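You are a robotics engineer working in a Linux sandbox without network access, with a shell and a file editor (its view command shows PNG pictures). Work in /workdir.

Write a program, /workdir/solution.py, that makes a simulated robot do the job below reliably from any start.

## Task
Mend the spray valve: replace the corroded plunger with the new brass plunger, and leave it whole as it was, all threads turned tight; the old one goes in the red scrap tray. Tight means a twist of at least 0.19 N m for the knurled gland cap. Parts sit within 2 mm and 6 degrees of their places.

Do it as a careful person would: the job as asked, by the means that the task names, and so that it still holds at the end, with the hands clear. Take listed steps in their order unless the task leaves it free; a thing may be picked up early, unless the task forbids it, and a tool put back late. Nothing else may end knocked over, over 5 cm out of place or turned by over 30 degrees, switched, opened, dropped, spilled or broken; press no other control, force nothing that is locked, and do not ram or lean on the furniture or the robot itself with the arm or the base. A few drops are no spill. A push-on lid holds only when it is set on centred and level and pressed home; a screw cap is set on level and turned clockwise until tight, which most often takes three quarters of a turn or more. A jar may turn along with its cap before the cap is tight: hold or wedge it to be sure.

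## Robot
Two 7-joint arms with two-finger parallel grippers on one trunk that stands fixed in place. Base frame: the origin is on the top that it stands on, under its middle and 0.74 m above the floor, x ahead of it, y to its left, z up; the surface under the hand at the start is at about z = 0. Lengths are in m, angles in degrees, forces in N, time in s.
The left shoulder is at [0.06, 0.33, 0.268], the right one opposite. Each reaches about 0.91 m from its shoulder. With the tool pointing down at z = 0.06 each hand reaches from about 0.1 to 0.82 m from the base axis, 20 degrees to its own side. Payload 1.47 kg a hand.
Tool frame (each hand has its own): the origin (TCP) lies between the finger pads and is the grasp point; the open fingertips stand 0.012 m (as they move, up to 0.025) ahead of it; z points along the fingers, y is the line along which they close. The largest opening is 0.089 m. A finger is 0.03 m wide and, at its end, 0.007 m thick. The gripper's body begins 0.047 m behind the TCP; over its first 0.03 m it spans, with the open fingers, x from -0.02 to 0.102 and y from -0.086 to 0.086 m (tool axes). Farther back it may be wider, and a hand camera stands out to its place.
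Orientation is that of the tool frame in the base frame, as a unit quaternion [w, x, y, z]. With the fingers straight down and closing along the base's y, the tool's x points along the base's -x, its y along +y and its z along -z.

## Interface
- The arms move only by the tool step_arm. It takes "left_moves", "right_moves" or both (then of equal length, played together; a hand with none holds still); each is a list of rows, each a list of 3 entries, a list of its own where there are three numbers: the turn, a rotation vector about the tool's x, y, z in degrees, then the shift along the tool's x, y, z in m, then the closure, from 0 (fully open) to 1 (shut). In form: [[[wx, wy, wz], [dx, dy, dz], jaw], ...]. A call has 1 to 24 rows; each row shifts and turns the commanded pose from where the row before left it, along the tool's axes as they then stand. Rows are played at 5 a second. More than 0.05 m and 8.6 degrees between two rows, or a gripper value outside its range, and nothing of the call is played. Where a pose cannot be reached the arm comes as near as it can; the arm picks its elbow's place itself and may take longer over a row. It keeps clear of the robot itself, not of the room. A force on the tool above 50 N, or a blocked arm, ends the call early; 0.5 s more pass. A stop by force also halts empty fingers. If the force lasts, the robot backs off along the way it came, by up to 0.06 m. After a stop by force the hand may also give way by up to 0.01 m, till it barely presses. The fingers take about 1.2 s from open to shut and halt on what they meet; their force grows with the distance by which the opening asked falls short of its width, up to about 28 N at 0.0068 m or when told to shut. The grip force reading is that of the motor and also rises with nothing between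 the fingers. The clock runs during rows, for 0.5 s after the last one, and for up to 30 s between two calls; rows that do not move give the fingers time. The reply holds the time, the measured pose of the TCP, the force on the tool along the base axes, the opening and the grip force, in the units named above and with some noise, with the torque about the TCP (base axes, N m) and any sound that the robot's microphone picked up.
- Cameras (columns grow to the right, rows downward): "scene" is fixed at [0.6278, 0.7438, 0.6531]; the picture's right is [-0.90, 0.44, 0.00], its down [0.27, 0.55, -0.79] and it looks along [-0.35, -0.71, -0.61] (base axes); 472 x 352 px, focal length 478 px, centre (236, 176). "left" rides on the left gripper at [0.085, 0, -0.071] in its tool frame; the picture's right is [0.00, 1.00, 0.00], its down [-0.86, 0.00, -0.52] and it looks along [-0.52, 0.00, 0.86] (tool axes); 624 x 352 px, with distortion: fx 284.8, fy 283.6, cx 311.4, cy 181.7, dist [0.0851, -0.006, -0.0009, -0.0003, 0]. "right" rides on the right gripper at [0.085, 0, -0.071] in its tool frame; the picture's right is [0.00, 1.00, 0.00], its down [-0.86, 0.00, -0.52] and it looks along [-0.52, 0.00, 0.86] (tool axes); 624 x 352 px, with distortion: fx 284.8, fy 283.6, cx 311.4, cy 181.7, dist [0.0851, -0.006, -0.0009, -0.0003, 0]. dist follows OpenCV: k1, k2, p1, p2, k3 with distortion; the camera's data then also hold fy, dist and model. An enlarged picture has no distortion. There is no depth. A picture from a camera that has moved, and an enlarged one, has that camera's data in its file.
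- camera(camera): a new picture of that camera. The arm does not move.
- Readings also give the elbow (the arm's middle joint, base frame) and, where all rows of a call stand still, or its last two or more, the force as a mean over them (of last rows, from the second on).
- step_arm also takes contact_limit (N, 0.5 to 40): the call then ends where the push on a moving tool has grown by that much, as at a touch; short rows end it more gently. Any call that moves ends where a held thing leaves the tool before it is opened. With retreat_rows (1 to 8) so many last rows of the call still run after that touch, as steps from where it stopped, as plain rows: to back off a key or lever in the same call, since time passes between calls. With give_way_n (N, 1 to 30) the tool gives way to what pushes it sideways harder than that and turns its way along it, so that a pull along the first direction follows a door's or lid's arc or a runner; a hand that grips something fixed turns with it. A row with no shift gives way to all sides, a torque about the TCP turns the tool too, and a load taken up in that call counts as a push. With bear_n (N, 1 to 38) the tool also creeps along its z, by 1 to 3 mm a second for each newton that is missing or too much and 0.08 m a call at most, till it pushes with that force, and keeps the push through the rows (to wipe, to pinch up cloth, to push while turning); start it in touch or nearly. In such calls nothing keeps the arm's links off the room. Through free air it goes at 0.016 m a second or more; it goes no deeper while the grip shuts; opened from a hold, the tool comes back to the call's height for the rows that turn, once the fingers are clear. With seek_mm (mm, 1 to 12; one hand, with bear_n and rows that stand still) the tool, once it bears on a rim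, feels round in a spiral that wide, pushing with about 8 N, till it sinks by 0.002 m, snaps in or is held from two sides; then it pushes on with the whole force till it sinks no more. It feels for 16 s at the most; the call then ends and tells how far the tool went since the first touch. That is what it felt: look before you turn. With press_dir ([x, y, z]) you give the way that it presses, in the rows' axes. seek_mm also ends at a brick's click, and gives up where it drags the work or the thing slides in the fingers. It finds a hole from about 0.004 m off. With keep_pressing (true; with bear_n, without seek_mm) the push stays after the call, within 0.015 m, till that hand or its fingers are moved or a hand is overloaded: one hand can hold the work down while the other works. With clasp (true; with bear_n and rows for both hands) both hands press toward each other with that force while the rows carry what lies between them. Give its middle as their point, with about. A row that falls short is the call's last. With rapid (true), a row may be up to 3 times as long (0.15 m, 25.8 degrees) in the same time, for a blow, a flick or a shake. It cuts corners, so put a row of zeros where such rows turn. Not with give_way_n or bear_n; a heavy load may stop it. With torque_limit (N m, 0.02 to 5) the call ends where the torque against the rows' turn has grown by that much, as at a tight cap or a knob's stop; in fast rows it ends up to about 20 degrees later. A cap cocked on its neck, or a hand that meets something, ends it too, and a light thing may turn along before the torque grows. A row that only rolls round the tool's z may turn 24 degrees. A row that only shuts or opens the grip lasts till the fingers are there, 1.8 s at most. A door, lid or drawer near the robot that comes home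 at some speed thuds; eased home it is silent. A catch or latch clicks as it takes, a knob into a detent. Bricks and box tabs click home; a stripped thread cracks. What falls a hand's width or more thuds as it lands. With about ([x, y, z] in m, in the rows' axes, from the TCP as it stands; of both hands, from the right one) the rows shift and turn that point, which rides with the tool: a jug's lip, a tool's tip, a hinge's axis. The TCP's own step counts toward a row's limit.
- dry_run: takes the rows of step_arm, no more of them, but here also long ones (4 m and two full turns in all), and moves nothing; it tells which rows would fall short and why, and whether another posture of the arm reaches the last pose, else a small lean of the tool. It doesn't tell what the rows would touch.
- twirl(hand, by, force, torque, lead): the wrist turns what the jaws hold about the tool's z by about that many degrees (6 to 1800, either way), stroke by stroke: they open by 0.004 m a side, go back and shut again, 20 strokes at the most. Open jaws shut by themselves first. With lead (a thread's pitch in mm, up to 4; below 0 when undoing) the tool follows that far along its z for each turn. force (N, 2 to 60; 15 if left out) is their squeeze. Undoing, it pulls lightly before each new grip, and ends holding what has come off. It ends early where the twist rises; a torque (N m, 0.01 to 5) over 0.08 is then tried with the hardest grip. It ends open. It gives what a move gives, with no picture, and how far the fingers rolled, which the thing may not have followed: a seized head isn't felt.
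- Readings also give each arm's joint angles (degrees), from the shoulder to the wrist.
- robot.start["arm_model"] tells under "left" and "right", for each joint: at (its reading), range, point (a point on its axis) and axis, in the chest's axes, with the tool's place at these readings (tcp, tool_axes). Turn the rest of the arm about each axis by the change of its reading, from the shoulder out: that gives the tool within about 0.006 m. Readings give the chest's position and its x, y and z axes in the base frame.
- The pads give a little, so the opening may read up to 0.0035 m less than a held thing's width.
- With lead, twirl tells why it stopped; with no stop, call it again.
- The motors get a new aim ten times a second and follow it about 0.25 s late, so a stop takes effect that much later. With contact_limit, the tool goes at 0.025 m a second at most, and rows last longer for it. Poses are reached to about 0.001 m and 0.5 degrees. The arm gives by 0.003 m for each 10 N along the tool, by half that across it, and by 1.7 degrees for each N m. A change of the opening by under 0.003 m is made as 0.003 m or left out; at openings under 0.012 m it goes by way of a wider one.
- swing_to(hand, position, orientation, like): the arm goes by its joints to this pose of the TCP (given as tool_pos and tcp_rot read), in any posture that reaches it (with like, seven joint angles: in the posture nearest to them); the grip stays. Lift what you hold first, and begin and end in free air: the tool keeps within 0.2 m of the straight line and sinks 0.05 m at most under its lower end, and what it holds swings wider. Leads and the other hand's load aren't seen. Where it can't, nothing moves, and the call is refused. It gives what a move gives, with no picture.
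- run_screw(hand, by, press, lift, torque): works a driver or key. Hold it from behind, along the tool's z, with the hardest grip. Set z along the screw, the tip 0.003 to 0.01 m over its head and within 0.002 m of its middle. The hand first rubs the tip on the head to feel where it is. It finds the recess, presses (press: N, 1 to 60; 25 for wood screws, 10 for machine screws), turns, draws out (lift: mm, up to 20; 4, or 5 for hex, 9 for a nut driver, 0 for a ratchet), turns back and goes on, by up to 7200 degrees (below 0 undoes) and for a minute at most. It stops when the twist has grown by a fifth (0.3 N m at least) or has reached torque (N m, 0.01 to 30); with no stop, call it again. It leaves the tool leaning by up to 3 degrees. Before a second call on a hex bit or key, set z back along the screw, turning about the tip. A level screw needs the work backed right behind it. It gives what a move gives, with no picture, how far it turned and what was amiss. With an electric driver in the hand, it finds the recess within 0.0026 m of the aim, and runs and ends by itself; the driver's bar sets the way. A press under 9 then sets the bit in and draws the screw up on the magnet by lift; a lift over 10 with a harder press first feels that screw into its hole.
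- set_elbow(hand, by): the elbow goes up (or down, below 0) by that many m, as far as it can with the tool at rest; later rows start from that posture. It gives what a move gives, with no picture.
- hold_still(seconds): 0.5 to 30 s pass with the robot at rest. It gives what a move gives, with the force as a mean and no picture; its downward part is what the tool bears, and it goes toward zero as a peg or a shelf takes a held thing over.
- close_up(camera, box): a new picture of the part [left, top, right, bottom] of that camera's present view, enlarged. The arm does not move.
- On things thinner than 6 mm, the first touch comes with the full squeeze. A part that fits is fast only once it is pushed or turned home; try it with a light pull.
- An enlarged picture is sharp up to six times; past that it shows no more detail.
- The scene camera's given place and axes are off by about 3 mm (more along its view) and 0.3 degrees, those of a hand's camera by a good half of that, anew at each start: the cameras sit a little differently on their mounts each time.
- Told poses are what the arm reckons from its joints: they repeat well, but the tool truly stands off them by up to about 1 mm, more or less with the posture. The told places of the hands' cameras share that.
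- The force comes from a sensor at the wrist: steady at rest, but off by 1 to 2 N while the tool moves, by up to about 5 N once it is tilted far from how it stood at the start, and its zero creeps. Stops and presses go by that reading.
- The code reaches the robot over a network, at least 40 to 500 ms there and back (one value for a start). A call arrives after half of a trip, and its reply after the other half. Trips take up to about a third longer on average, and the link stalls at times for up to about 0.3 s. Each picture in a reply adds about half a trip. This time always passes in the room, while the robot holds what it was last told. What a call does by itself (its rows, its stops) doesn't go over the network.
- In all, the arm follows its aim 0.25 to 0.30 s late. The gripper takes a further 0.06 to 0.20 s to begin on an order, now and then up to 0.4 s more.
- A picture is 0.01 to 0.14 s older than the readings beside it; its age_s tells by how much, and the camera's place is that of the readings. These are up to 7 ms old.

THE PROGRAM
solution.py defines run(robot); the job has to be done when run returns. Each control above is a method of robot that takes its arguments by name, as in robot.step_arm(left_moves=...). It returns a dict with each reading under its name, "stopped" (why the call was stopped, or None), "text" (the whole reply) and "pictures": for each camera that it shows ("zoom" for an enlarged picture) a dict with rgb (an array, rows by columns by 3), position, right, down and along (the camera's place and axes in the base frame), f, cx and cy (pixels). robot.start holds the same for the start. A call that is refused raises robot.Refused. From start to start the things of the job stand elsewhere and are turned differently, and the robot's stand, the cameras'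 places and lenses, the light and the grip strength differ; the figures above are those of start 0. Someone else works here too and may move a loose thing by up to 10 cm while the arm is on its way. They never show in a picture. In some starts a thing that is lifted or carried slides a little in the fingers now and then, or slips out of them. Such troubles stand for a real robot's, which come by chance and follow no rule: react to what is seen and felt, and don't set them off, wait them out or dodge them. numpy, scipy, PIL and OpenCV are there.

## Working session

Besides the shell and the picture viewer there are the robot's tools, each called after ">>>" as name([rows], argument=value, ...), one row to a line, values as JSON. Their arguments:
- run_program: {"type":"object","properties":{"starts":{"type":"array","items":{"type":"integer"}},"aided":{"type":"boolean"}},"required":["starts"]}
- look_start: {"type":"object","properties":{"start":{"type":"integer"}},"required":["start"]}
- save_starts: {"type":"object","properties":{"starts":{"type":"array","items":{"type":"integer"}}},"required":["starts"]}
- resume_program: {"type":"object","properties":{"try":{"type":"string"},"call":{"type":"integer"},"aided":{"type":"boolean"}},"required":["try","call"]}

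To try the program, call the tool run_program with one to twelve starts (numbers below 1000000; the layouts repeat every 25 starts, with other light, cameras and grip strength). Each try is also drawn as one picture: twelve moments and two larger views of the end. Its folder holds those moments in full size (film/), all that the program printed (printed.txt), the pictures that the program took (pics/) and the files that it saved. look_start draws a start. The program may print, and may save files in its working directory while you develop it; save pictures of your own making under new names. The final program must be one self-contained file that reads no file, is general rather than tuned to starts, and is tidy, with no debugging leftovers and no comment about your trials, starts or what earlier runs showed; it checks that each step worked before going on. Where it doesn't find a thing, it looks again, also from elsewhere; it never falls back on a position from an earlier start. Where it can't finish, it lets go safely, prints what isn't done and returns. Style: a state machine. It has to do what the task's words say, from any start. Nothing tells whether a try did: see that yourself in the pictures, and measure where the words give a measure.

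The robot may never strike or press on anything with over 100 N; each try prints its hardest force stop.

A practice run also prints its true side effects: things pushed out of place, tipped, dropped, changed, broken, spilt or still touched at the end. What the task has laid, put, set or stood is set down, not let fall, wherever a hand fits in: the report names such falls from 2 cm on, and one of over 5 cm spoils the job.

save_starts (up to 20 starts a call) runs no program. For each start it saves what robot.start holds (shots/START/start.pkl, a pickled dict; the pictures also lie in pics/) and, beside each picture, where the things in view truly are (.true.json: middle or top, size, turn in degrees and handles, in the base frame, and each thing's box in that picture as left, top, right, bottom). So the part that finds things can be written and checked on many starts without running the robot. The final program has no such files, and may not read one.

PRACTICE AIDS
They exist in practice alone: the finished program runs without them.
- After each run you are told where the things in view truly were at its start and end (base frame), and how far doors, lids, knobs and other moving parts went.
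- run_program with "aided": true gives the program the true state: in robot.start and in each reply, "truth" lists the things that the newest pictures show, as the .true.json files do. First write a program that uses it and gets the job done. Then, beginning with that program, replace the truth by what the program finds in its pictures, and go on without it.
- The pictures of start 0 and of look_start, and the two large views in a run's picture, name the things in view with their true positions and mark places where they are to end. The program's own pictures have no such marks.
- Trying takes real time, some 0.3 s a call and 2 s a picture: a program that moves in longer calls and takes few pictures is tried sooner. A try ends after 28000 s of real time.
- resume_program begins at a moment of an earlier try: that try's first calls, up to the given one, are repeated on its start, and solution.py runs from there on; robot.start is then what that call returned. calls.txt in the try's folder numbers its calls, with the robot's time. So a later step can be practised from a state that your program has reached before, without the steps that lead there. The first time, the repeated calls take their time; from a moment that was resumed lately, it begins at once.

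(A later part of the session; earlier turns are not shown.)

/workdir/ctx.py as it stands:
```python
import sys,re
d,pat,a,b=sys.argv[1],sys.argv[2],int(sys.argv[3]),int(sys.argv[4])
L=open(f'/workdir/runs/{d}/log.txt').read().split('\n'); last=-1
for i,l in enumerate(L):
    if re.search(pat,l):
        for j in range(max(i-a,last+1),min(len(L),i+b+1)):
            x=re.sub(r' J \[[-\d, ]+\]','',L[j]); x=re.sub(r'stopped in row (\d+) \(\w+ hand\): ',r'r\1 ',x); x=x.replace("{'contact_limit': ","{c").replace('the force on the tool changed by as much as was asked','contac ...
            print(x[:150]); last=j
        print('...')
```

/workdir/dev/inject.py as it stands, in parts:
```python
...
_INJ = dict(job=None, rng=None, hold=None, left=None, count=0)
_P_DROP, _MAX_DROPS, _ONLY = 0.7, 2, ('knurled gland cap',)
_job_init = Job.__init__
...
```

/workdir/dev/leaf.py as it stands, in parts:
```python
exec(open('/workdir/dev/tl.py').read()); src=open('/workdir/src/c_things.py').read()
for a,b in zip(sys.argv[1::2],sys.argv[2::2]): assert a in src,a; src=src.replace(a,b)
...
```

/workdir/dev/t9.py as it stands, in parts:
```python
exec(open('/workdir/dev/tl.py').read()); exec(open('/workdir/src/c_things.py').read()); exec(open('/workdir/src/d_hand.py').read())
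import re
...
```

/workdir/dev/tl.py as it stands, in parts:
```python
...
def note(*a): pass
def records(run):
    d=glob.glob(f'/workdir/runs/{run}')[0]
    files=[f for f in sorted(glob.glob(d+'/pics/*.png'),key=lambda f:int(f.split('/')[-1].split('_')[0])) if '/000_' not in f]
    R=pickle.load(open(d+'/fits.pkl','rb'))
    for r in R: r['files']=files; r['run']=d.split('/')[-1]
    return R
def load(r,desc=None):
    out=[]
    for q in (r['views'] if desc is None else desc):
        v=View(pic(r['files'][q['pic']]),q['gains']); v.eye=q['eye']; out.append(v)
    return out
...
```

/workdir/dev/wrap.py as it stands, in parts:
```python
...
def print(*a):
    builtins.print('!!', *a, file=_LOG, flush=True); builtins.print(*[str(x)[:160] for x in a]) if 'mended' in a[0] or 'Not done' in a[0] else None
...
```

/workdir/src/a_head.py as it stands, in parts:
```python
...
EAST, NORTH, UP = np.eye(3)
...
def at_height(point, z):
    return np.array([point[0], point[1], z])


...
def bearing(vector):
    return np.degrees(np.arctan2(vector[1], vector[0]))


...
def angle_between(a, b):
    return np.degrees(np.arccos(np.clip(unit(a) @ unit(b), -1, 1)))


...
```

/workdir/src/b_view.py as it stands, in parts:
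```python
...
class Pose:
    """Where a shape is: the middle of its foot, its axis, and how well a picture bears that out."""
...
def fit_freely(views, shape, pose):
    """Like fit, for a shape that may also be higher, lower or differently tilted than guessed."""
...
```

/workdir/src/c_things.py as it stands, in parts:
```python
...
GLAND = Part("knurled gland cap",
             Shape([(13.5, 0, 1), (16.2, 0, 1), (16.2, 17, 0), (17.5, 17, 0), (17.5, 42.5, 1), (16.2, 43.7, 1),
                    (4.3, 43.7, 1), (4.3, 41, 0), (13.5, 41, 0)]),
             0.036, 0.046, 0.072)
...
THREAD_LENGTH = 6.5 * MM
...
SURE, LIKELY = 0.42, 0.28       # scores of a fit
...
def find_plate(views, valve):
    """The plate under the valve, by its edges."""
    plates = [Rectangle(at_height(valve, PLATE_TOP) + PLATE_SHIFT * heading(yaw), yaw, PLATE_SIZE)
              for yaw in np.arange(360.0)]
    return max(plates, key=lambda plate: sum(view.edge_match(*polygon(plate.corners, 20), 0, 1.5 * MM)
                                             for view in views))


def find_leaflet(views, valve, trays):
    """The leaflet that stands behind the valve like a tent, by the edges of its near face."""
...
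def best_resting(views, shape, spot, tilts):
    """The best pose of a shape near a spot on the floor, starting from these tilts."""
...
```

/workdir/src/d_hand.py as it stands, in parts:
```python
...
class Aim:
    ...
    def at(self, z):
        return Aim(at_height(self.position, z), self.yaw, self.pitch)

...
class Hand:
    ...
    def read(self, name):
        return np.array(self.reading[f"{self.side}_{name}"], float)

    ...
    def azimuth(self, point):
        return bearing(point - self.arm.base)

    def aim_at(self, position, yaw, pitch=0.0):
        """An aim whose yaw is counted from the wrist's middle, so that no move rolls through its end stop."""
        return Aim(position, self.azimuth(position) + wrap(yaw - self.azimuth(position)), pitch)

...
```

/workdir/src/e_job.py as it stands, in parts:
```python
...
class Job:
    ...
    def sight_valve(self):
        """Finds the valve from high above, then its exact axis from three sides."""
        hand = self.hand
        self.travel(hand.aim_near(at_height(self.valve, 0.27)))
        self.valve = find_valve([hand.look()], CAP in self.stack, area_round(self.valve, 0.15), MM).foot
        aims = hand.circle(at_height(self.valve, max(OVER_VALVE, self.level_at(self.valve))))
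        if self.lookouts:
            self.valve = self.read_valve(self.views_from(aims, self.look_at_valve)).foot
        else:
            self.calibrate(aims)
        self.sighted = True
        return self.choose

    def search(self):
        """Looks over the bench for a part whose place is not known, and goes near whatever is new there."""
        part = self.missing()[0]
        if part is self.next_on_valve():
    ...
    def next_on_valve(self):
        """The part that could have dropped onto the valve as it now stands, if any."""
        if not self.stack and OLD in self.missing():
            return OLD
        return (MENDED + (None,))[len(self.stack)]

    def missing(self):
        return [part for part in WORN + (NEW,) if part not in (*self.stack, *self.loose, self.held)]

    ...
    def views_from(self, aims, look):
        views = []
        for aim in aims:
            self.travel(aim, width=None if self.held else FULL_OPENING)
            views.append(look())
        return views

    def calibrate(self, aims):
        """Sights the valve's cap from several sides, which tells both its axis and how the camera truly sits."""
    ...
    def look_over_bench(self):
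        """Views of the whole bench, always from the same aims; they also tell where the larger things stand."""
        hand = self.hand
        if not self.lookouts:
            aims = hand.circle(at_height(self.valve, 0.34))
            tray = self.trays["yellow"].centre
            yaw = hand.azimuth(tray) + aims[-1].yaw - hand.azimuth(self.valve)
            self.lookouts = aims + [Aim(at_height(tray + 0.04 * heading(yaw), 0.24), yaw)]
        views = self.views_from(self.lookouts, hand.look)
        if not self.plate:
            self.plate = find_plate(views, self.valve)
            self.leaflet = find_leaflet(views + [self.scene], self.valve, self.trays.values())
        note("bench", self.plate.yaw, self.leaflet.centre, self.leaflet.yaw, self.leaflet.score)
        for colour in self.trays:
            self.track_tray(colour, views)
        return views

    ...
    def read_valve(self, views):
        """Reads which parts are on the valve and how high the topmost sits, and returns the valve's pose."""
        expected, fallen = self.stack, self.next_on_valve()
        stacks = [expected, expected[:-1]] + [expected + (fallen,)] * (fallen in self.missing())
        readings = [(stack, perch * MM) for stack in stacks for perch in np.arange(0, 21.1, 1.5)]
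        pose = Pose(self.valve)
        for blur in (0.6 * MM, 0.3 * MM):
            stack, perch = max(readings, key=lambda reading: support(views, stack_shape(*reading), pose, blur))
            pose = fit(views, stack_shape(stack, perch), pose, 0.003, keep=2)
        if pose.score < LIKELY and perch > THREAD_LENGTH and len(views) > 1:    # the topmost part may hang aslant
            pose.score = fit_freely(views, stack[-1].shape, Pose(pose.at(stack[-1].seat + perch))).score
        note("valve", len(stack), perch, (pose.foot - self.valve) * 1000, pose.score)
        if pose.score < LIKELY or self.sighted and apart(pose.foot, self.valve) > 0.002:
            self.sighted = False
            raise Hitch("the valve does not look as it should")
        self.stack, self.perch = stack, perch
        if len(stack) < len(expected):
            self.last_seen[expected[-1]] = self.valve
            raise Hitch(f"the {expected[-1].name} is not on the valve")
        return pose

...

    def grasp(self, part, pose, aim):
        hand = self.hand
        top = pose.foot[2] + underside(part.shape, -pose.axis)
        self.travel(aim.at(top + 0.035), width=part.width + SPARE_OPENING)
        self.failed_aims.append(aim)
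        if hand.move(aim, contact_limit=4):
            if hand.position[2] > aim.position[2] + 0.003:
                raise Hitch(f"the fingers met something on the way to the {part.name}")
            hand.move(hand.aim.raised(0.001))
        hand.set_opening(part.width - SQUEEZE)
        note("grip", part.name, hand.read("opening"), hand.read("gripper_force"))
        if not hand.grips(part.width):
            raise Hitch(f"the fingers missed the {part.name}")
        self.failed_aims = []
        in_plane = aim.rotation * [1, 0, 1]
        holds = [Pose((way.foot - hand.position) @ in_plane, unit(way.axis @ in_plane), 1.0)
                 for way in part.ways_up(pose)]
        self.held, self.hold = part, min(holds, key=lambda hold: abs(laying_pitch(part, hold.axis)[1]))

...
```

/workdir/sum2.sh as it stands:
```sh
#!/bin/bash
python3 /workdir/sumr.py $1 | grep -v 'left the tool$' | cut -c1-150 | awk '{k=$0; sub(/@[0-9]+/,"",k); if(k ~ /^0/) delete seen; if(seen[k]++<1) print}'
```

```bash
cd /workdir; rm -rf /tmp/src_025; cp -r src /tmp/src_025; ./sum2.sh 025 | grep -v 'slide .*tilt \(90\|180\|115\|65\)' | cut -c1-135 | head -70; python3 ctx.py 025_start54 'INJECT' 0 70 | grep -E '#|!!|==|      T|STOP' | sed -n 8,26p | cut -c1-150
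```

```text
025_start54 calls 328 UNFINISHED
      @90 !! INJECT knurled gland cap [0.3811, 0.0423, 0.1613]
      @96 !! search: the valve does not look as it should
      @109 !! sight_valve: the valve does not look as it should
      @328 !! Not done: the new brass plunger is not on the valve; the knurled gland cap is not on the valve; the blue push cap is not 
025_start58 calls 422 OK
      @242 !! INJECT knurled gland cap [0.4165, 0.2847, 0.1457]
025_start60 calls 497 OK
      @93 !! INJECT knurled gland cap [0.4953, 0.3608, 0.1363]
      @318 !! pick_up: the knurled gland cap has slipped out
      slide return spring 23 22 23 23 23 21 21 20 20 20 tilt 0.0
025_start62 calls 357 OK
      @93 !! INJECT knurled gland cap [0.3549, 0.1062, 0.1355]
025_start63 calls 583 OK
      @90 !! INJECT knurled gland cap [0.4687, 0.3174, 0.142]
      @318 !! INJECT knurled gland cap [0.4771, 0.3419, 0.1313]
      @365 !! pick_up: the fingers met something on the way to the knurled gland cap
      @471 [pick_up  4] blue push cap moved [0.441 0.412 0.013]->[0.406 0.37  0.013] tilt 0
      @473 !! pick_up: the fingers missed the blue push cap
      @500 !! pick_up: the blue push cap is not where it was
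025_start64 calls 440 OK
      @90 !! INJECT knurled gland cap [0.3851, 0.2733, 0.1362]
      @204 STOP the left tool went since the first touch: [0.0013, 0.0015, 0.0002] stopped in row 2 (left hand): it sank 
      @261 !! INJECT knurled gland cap [0.293, 0.2132, 0.1769]
025_start65 calls 394 OK
      @194 [pick_up  1] return spring moved [0.288 0.42  0.015]->[0.314 0.463 0.015] tilt 0
      @195 [pick_up  1] return spring moved [0.314 0.463 0.015]->[0.33  0.488 0.015] tilt 0
      @196 !! pick_up: the fingers missed the return spring
      @213 !! pick_up: the return spring is not where it was
      @296 !! INJECT knurled gland cap [0.2822, 0.425, 0.1359]
      slide blue push cap 18 19 18 16 15 15 15 15 tilt 0.0
025_start66 calls 618 OK
      @240 !! INJECT knurled gland cap [0.2976, -0.0696, 0.1939]
      slide new brass plunger 23 22 23 22 23 23 23 19 tilt 3.0
      slide knurled gland cap 18 18 17 18 16 16 18 18 18 18 13 tilt 111.0
      slide knurled gland cap 22 21 21 21 21 21 tilt 12.0
025_start67 calls 292 OK
025_start68 calls 349 UNFINISHED
      @56 !! lift_off: the blue push cap has slipped out
      @114 !! INJECT knurled gland cap [0.4601, 0.3074, 0.1516]
      @267 STOP the left tool went since the first touch: [-0.001, 0.0002, -0.0097] stopped in row 2 (left hand): it sank
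      @310 !! pick_up: there is no way for the hand to take or leave the knurled gland cap
      @349 !! Not done: the knurled gland cap is not on the valve; the blue push cap is not on the valve
025_start69 calls 334 OK
      @237 !! INJECT knurled gland cap [0.5272, 0.3951, 0.1363]
025_start70 calls 379 OK
      @91 !! INJECT knurled gland cap [0.3484, 0.0401, 0.1359]
      @208 STOP the right tool went since the first touch: [-0.0012, -0.0006, -0.0101] stopped in row 2 (right hand): it 
      @275 !! INJECT knurled gland cap [0.3501, 0.0072, 0.1087]
== sight_valve  3
  # valve 2 0.0105 [0.  0.9 0. ] 0.0759
!! sight_valve: the valve does not look as it should
== recover  3
== sight_valve  3
  # valve 2 0.0 [0.9 0.2 0. ] 0.125
!! sight_valve: the valve does not look as it should
== recover  3
== sight_valve  3
  # valve 2 0.0105 [-0.1  0.1  0. ] 0.0487
!! sight_valve: the valve does not look as it should
== recover  3
== sight_valve  3
```

```bash
cd /workdir && python3 ctx.py 025_start64 'went since' 9 12 | cut -c1-200 | grep -v close_up; grep -h -o 'went since.*' runs/025_start64/log.txt | cut -c1-300; grep -h '# seated' runs/02[45]*/log.txt | awk '{print $3,$4,$NF}' | tr -d ']' | sort | awk '{k=$1" "$2; a[k]=a[k]" "sprintf("%.1f",$3)} END{for(k in a) print k":"a[k]}'
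```

```text
      T new brass plunger [0.207, 0.155, 0.181] 0 -136.0
  # valve 0 0.0 [-0.1  0.2  0. ] 0.4384
  # hold new brass plunger 0.8 [-0.7564  0.     53.7   ] 0.4288
202 step_ l 2  t328.9/603 [0.2061, 0.1542, 0.1457] F [0.6, 0.1, 0.7] T 0.0 op 0.0074 28.2  
      T new brass plunger [0.207, 0.155, 0.123] 0 -136.0
203 step_ l 5 {c4} t330.7/606 [0.2061, 0.1543, 0.1332] F [1.3, 0.4, -0.3] T 0.0 op 0.0074 27.7 STOP r5 contact
      T new brass plunger [0.207, 0.155, 0.11] 0 -136.0
204 step_ l 2 {'bear_n': 5, 'seek_mm': 4} t336.1/615 [0.2076, 0.1557, 0.1239] F [0.0, -0.5, 2.0] T 0.01 op 0.0074 28.4 STOP the left tool went since t
      T new brass plunger [0.208, 0.156, 0.101] 1 -136.0
  # seated new brass plunger [0.8201 1.1218 0.2   ]
== let_go new brass plunger 1
205 step_ l 1  t337.1/617 [0.2076, 0.1557, 0.1237] F [0.4, -0.1, 1.1] T 0.0 op 0.0211 0.1  
      T new brass plunger [0.207, 0.155, 0.101] 0 -136.0
206 step_ l 2  t338.4/618 [0.2066, 0.1562, 0.1845] F [1.0, 0.0, 0.8] T 0.0 op 0.0211 0.0  
  # valve 1 0.0 [-0.3  0.2  0. ] 0.492
== pick_up  1
208 dry_run every row is in reach
  # aim [0.3436 0.2993 0.036 ] -130 0.0 rank 1 room 0.0224 merit 0.11
209 step_ l 1  t341.3/624 [0.2067, 0.1561, 0.1845] F [1.0, -0.2, 0.7] T 0.0 op 0.0211 0.0  
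...
went since the first touch: [0.0013, 0.0015, 0.0002] stopped in row 2 (left hand): it sank and bears again, or is held from two sides; the commanded pose is now the measured one
blue push: 0.0 0.0 0.0 0.0 0.0 0.0 0.0 0.0 0.0 0.0 0.0 0.0 0.0 0.0 0.0 0.0 0.0 0.0 0.0
knurled gland: 0.0 0.0 0.0 0.0 0.0 0.0 0.0 0.0 0.0 0.0 0.0 0.0 0.0 0.0 0.0 0.0 0.0 0.0 0.0
return spring: 0.0 0.0 0.0 0.0 0.0 0.0 0.0 0.0 0.0 0.0 0.0 0.0 0.0 0.0 0.0 0.0 0.0 0.0 0.0 0.0 0.0
new brass: 0.0 0.0 0.0 0.0 0.0 0.0 0.0 0.0 0.0 0.0 0.0 0.0 0.0 0.0 0.0 0.0 0.0 0.0 0.0 0.0 0.0
gland bush: 0.0 0.0 0.0 0.0 0.0 0.0 0.0 0.0 0.0 0.0 0.0 0.0 0.0 0.0 0.0 0.0 0.0 0.0 0.0 0.0 0.0
```

```bash
cd /workdir && python3 - <<'E'
def sub(f,a,b,n=1):
    s=open(f).read(); assert s.count(a)>=1,(f,a); open(f,'w').write(s.replace(a,b))
C,D,J='src/c_things.py','src/d_hand.py','src/e_job.py'
sub(J,'''        if pose.score < LIKELY and perch > THREAD_LENGTH and len(views) > 1:    # the topmost part may hang aslant
            pose.score = fit_freely(views, stack[-1].shape, Pose(pose.at(stack[-1].seat + perch))).score
''','')
sub(J,'''        if self.lookouts:
            self.valve = self.read_valve(self.views_from(aims, self.look_at_valve)).foot
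        else:
            self.calibrate(aims)
        self.sighted = True
        return self.choose
''','''        if self.lookouts:
            views = self.views_from(aims, self.look_at_valve)
            if self.take_hanging(views):
                return self.lift_off
            self.valve = self.read_valve(views).foot
        else:
            self.calibrate(aims)
        self.sighted = True
        return self.choose
''')
sub(J,'''    def grasp(self, part, pose, aim):''','''    def take_hanging(self, views):
        """Takes hold of a missing part if the views show it hanging aslant on the valve."""
        part = self.next_on_valve()
        if self.held or part not in self.missing():
            return False
        pose = best_resting(views, part.shape, at_height(self.valve, part.seat + 0.015), (0, 20))
        note("hanging", part.name, pose)
        if pose.score < LIKELY or pose.upright:
            return False
        aims = [self.hand.aim_at(pose.at(part.grip), bearing(pose.axis) + side) for side in (0, 180)]
        self.grasp(part, pose, min(aims, key=lambda aim: abs(aim.yaw - self.hand.azimuth(self.valve))))
        self.stack += (part,)
        return True

    def grasp(self, part, pose, aim):''')
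sub(J,'''        if not self.plate:
            self.plate = find_plate(views, self.valve)
            self.leaflet = find_leaflet(views + [self.scene], self.valve, self.trays.values())
''','''        self.plate = find_plate(views, self.valve)
        self.leaflet = self.leaflet or find_leaflet(views + [self.scene], self.valve, self.trays.values())
''')
sub('dev/inject.py',"0.7, 2, ('knurled gland cap',)","0.3, 2, ('blue push cap', 'return spring', 'gland bush', 'new brass plunger', 'corroded plunger')")
E
cat > dev/t54b.py <<'E'
exec(open('/workdir/dev/tl.py').read()); exec(open('/workdir/src/c_things.py').read())
for run in ('024_start54','025_start54'):
    r=[r for r in records(run) if r['fn']=='read_valve' and len(r['views'])==3][0]
    p=best_resting(load(r),GLAND.shape,at_height(r['valve'],GLAND.seat+0.015),(0,20)); print(p.at(0.022),angle_between(p.axis,UP),p.score,r['truth'][GLAND.name])
E
python3 dev/t54b.py; ./mk.sh dev/inject.py
```

```text
[ 0.4115 -0.0854  0.1132] 16.76492676369014 0.4084440767765045 ([0.412, -0.086, 0.113], 16, -16.0)
[ 0.4143 -0.0752  0.1122] 35.68240037169409 0.3772151470184326 ([0.415, -0.076, 0.112], 35, -16.0)
1564 solution.py
```

```bash
cd /workdir && ls && cat mk.sh && cat dev/inject.py && cat dev/wrap.py && wc -l src/*.py
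```

```text
ctx.py
dev
drops.py
lst.py
mk.sh
mont.py
pics
runs
shots
show.sh
solution.py
src
start0
sum2.sh
sumr.py
#!/bin/bash
cd /workdir; cat src/[a-z]_*.py dev/wrap.py "$@" > solution.py; python3 -m pyflakes solution.py 2>/dev/null | head; python3 -c "import ast;ast.parse(open('solution.py').read())"; wc -l solution.py

# ================= practice only: lets held parts fall at random, to exercise the recovery
_INJ = dict(job=None, rng=None, hold=None, left=None, count=0)
_P_DROP, _MAX_DROPS, _ONLY = 0.3, 2, ('blue push cap', 'return spring', 'gland bush', 'new brass plunger', 'corroded plunger')
_job_init = Job.__init__
def _ji(self, robot):
    _job_init(self, robot); _INJ['job'] = self
    _INJ['rng'] = np.random.default_rng(int(robot.start['pictures']['scene']['rgb'].astype(np.int64).sum()))
    _INJ['seen'] = set()
Job.__init__ = _ji
def _step(s, **k):
    raw = _Spy.__getattr__(s, 'step_arm'); job = _INJ['job']; rng = _INJ['rng']
    if not job or not job.held or job.held in job.stack: return raw(**k)
    if job.hold is not _INJ['hold']:
        _INJ['hold'] = job.hold
        key = (job.held.name, job.held is job.wanted() and job.held is not OLD and OLD in job.loose)
        fresh = key not in _INJ['seen']; _INJ['seen'].add(key)
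        p = _P_DROP if _ONLY is None or job.held.name in _ONLY else 0
        _INJ['left'] = rng.uniform(0.03, 0.42) if fresh and rng.random() < p and _INJ['count'] < _MAX_DROPS else None
    name = job.hand.side + '_moves'; rows = k[name]
    if _INJ['left'] is None or len(k) > 1: return raw(**k)
    for i, row in enumerate(rows):
        _INJ['left'] -= np.linalg.norm(row[1])
        if _INJ['left'] < 0:
            _INJ['left'] = None; _INJ['count'] += 1
            jaw = 1 - (job.held.width + 0.01) / FULL_OPENING
            i = max(0, i - 1)
            raw(**{name: rows[:i] + [[a, b, jaw] for a, b, _ in rows[i:i + 4]]})
            r = dict(raw(**{name: [[[0, 0, 0], [0, 0, 0], rows[0][2]]]}))
            builtins.print('!! INJECT', job.held.name, r[job.hand.side + '_tool_pos'], file=_LOG)
            r['stopped'] = 'the held thing left the tool'
            return r
    return raw(**k)
_Spy.step_arm = _step


# ================= development wrapper (not part of the final program)
import builtins, time as _time, traceback
np.set_printoptions(precision=4, suppress=True, linewidth=220)
_LOG = open('log.txt', 'w')
_T0 = _time.time()
def note(*a):
    builtins.print('  #', *[round(x, 4) if isinstance(x, float) else x for x in a], file=_LOG, flush=True)
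def print(*a):
    builtins.print('!!', *a, file=_LOG, flush=True); builtins.print(*[str(x)[:160] for x in a]) if 'mended' in a[0] or 'Not done' in a[0] else None
class _Spy:
    def __init__(s, robot):
        s._r = robot; s.start = robot.start; s.Refused = robot.Refused; s.n = 0; s.last = {}; s.side = 'left'
        s._truth(robot.start)
    def _truth(s, r):
        for t in r.get('truth', []):
            if 'centre' not in t: continue
            v = (t['centre'], t['tilt'], t['yaw'])
            o = s.last.get(t['name'])
            if o is None or o[0] != v[0] or o[1] != v[1] or abs(wrap(o[2] - v[2])) > 3:
                builtins.print('      T', t['name'], *v, file=_LOG)
                s.last[t['name']] = v
    def __getattr__(s, name):
        f = getattr(s._r, name)
        def call(**k):
            s.n += 1
            if name in ('camera', 'close_up'): _PICS[0] += 1
            try: r = f(**k)
            except s.Refused as e:
                builtins.print(s.n, name, 'REFUSED', e, file=_LOG, flush=True); raise
            side = None if name == 'dry_run' else k.get('hand') or ('left' if 'left_moves' in k else 'right' if 'right_moves' in k else None)
            if side:
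                rows = k.get(side + '_moves', [])
                ex = [l for l in r['text'].split('\n') if not l.startswith(('left_', 'right_', 'chest', 'clock')) and 'joints allow' not in l]
                builtins.print(s.n, name[:5], side[0], len(rows), {a: b for a, b in k.items() if not isinstance(b, list) and a != 'hand'} or '', 't%.1f/%.0f' % (r['clock'], _time.time() - _T0), r[side + '_tool_pos'], 'F', r[side + '_force'], 'T', r[side + '_torque'][2], 'op', r[side + '_opening'], r[side + '_gripper_force'], 'J', [round(j) for j in r[side + '_joint angles']], 'STOP' if r['stopped'] else '', ' '.join(ex)[:200], file=_LOG)
            else:
                builtins.print(s.n, name, k.get('camera', '') if name != 'dry_run' else r['text'][:150], file=_LOG)
            s._truth(r); _LOG.flush()
            return r
        return call
def _trace(name):
    f = getattr(Job, name)
    def g(self, *a, **k):
        builtins.print('==', name, self.held.name if self.held else '', len(self.stack), file=_LOG); return f(self, *a, **k)
    g.__name__ = name; setattr(Job, name, g)
for _n in 'survey sight_valve take_off unscrew lift_off set_down pick_up put_on tighten let_go recover inspect give_up search'.split():
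    if hasattr(Job, _n): _trace(_n)
_PICS = [-1]; _REC = []
_view_init = View.__init__
def _vi(self, picture, gains=1.0, tcp=None, mount=None):
    _view_init(self, picture, gains, tcp, mount); self.dev = (_PICS[0], gains, mount)
View.__init__ = _vi
def _record(name):
    f = globals()[name]
    def g(views, *a, **k):
        import sys, pickle
        t0 = _time.process_time(); p = f(views, *a, **k)
        fr = sys._getframe(1); job = fr.f_locals.get('self'); part = fr.f_locals.get('part')
        if name != 'fit': builtins.print('  # cpu', name, round(_time.process_time() - t0, 1), file=_LOG)
        if isinstance(job, Job):
            desc = lambda vs: [dict(pic=v.dev[0], gains=v.dev[1], eye=v.eye) for v in vs]
            _REC.append(dict(name=name, fn=fr.f_code.co_name, views=desc(views), part=part and part.name, stack=[q.name for q in job.stack], held=job.held and job.held.name,
                args=(desc(a[0]),) + a[1:] if name == 'find_spots' else a[1] if name == 'find_part' else None,
                found=(p.foot, p.axis, p.score) if isinstance(p, Pose) else p if name == 'find_spots' else None, valve=job.valve, truth=dict(job.robot.last)))
            pickle.dump(_REC, open('fits.pkl', 'wb'))
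        return p
    globals()[name] = g
for _n in ('fit', 'find_part', 'find_spots', 'find_leaflet'): _record(_n)
_run = run
def run(robot):
    try:
        _run(_Spy(robot))
        import resource; builtins.print('  # total cpu', _time.process_time(), 'rss', resource.getrusage(0).ru_maxrss // 1000, file=_LOG, flush=True)
    except Exception:
        builtins.print(traceback.format_exc(), file=_LOG, flush=True); builtins.print(traceback.format_exc()[-600:])
  135 src/a_head.py
  140 src/b_view.py
  270 src/c_things.py
  276 src/d_hand.py
  633 src/e_job.py
 1454 total
```

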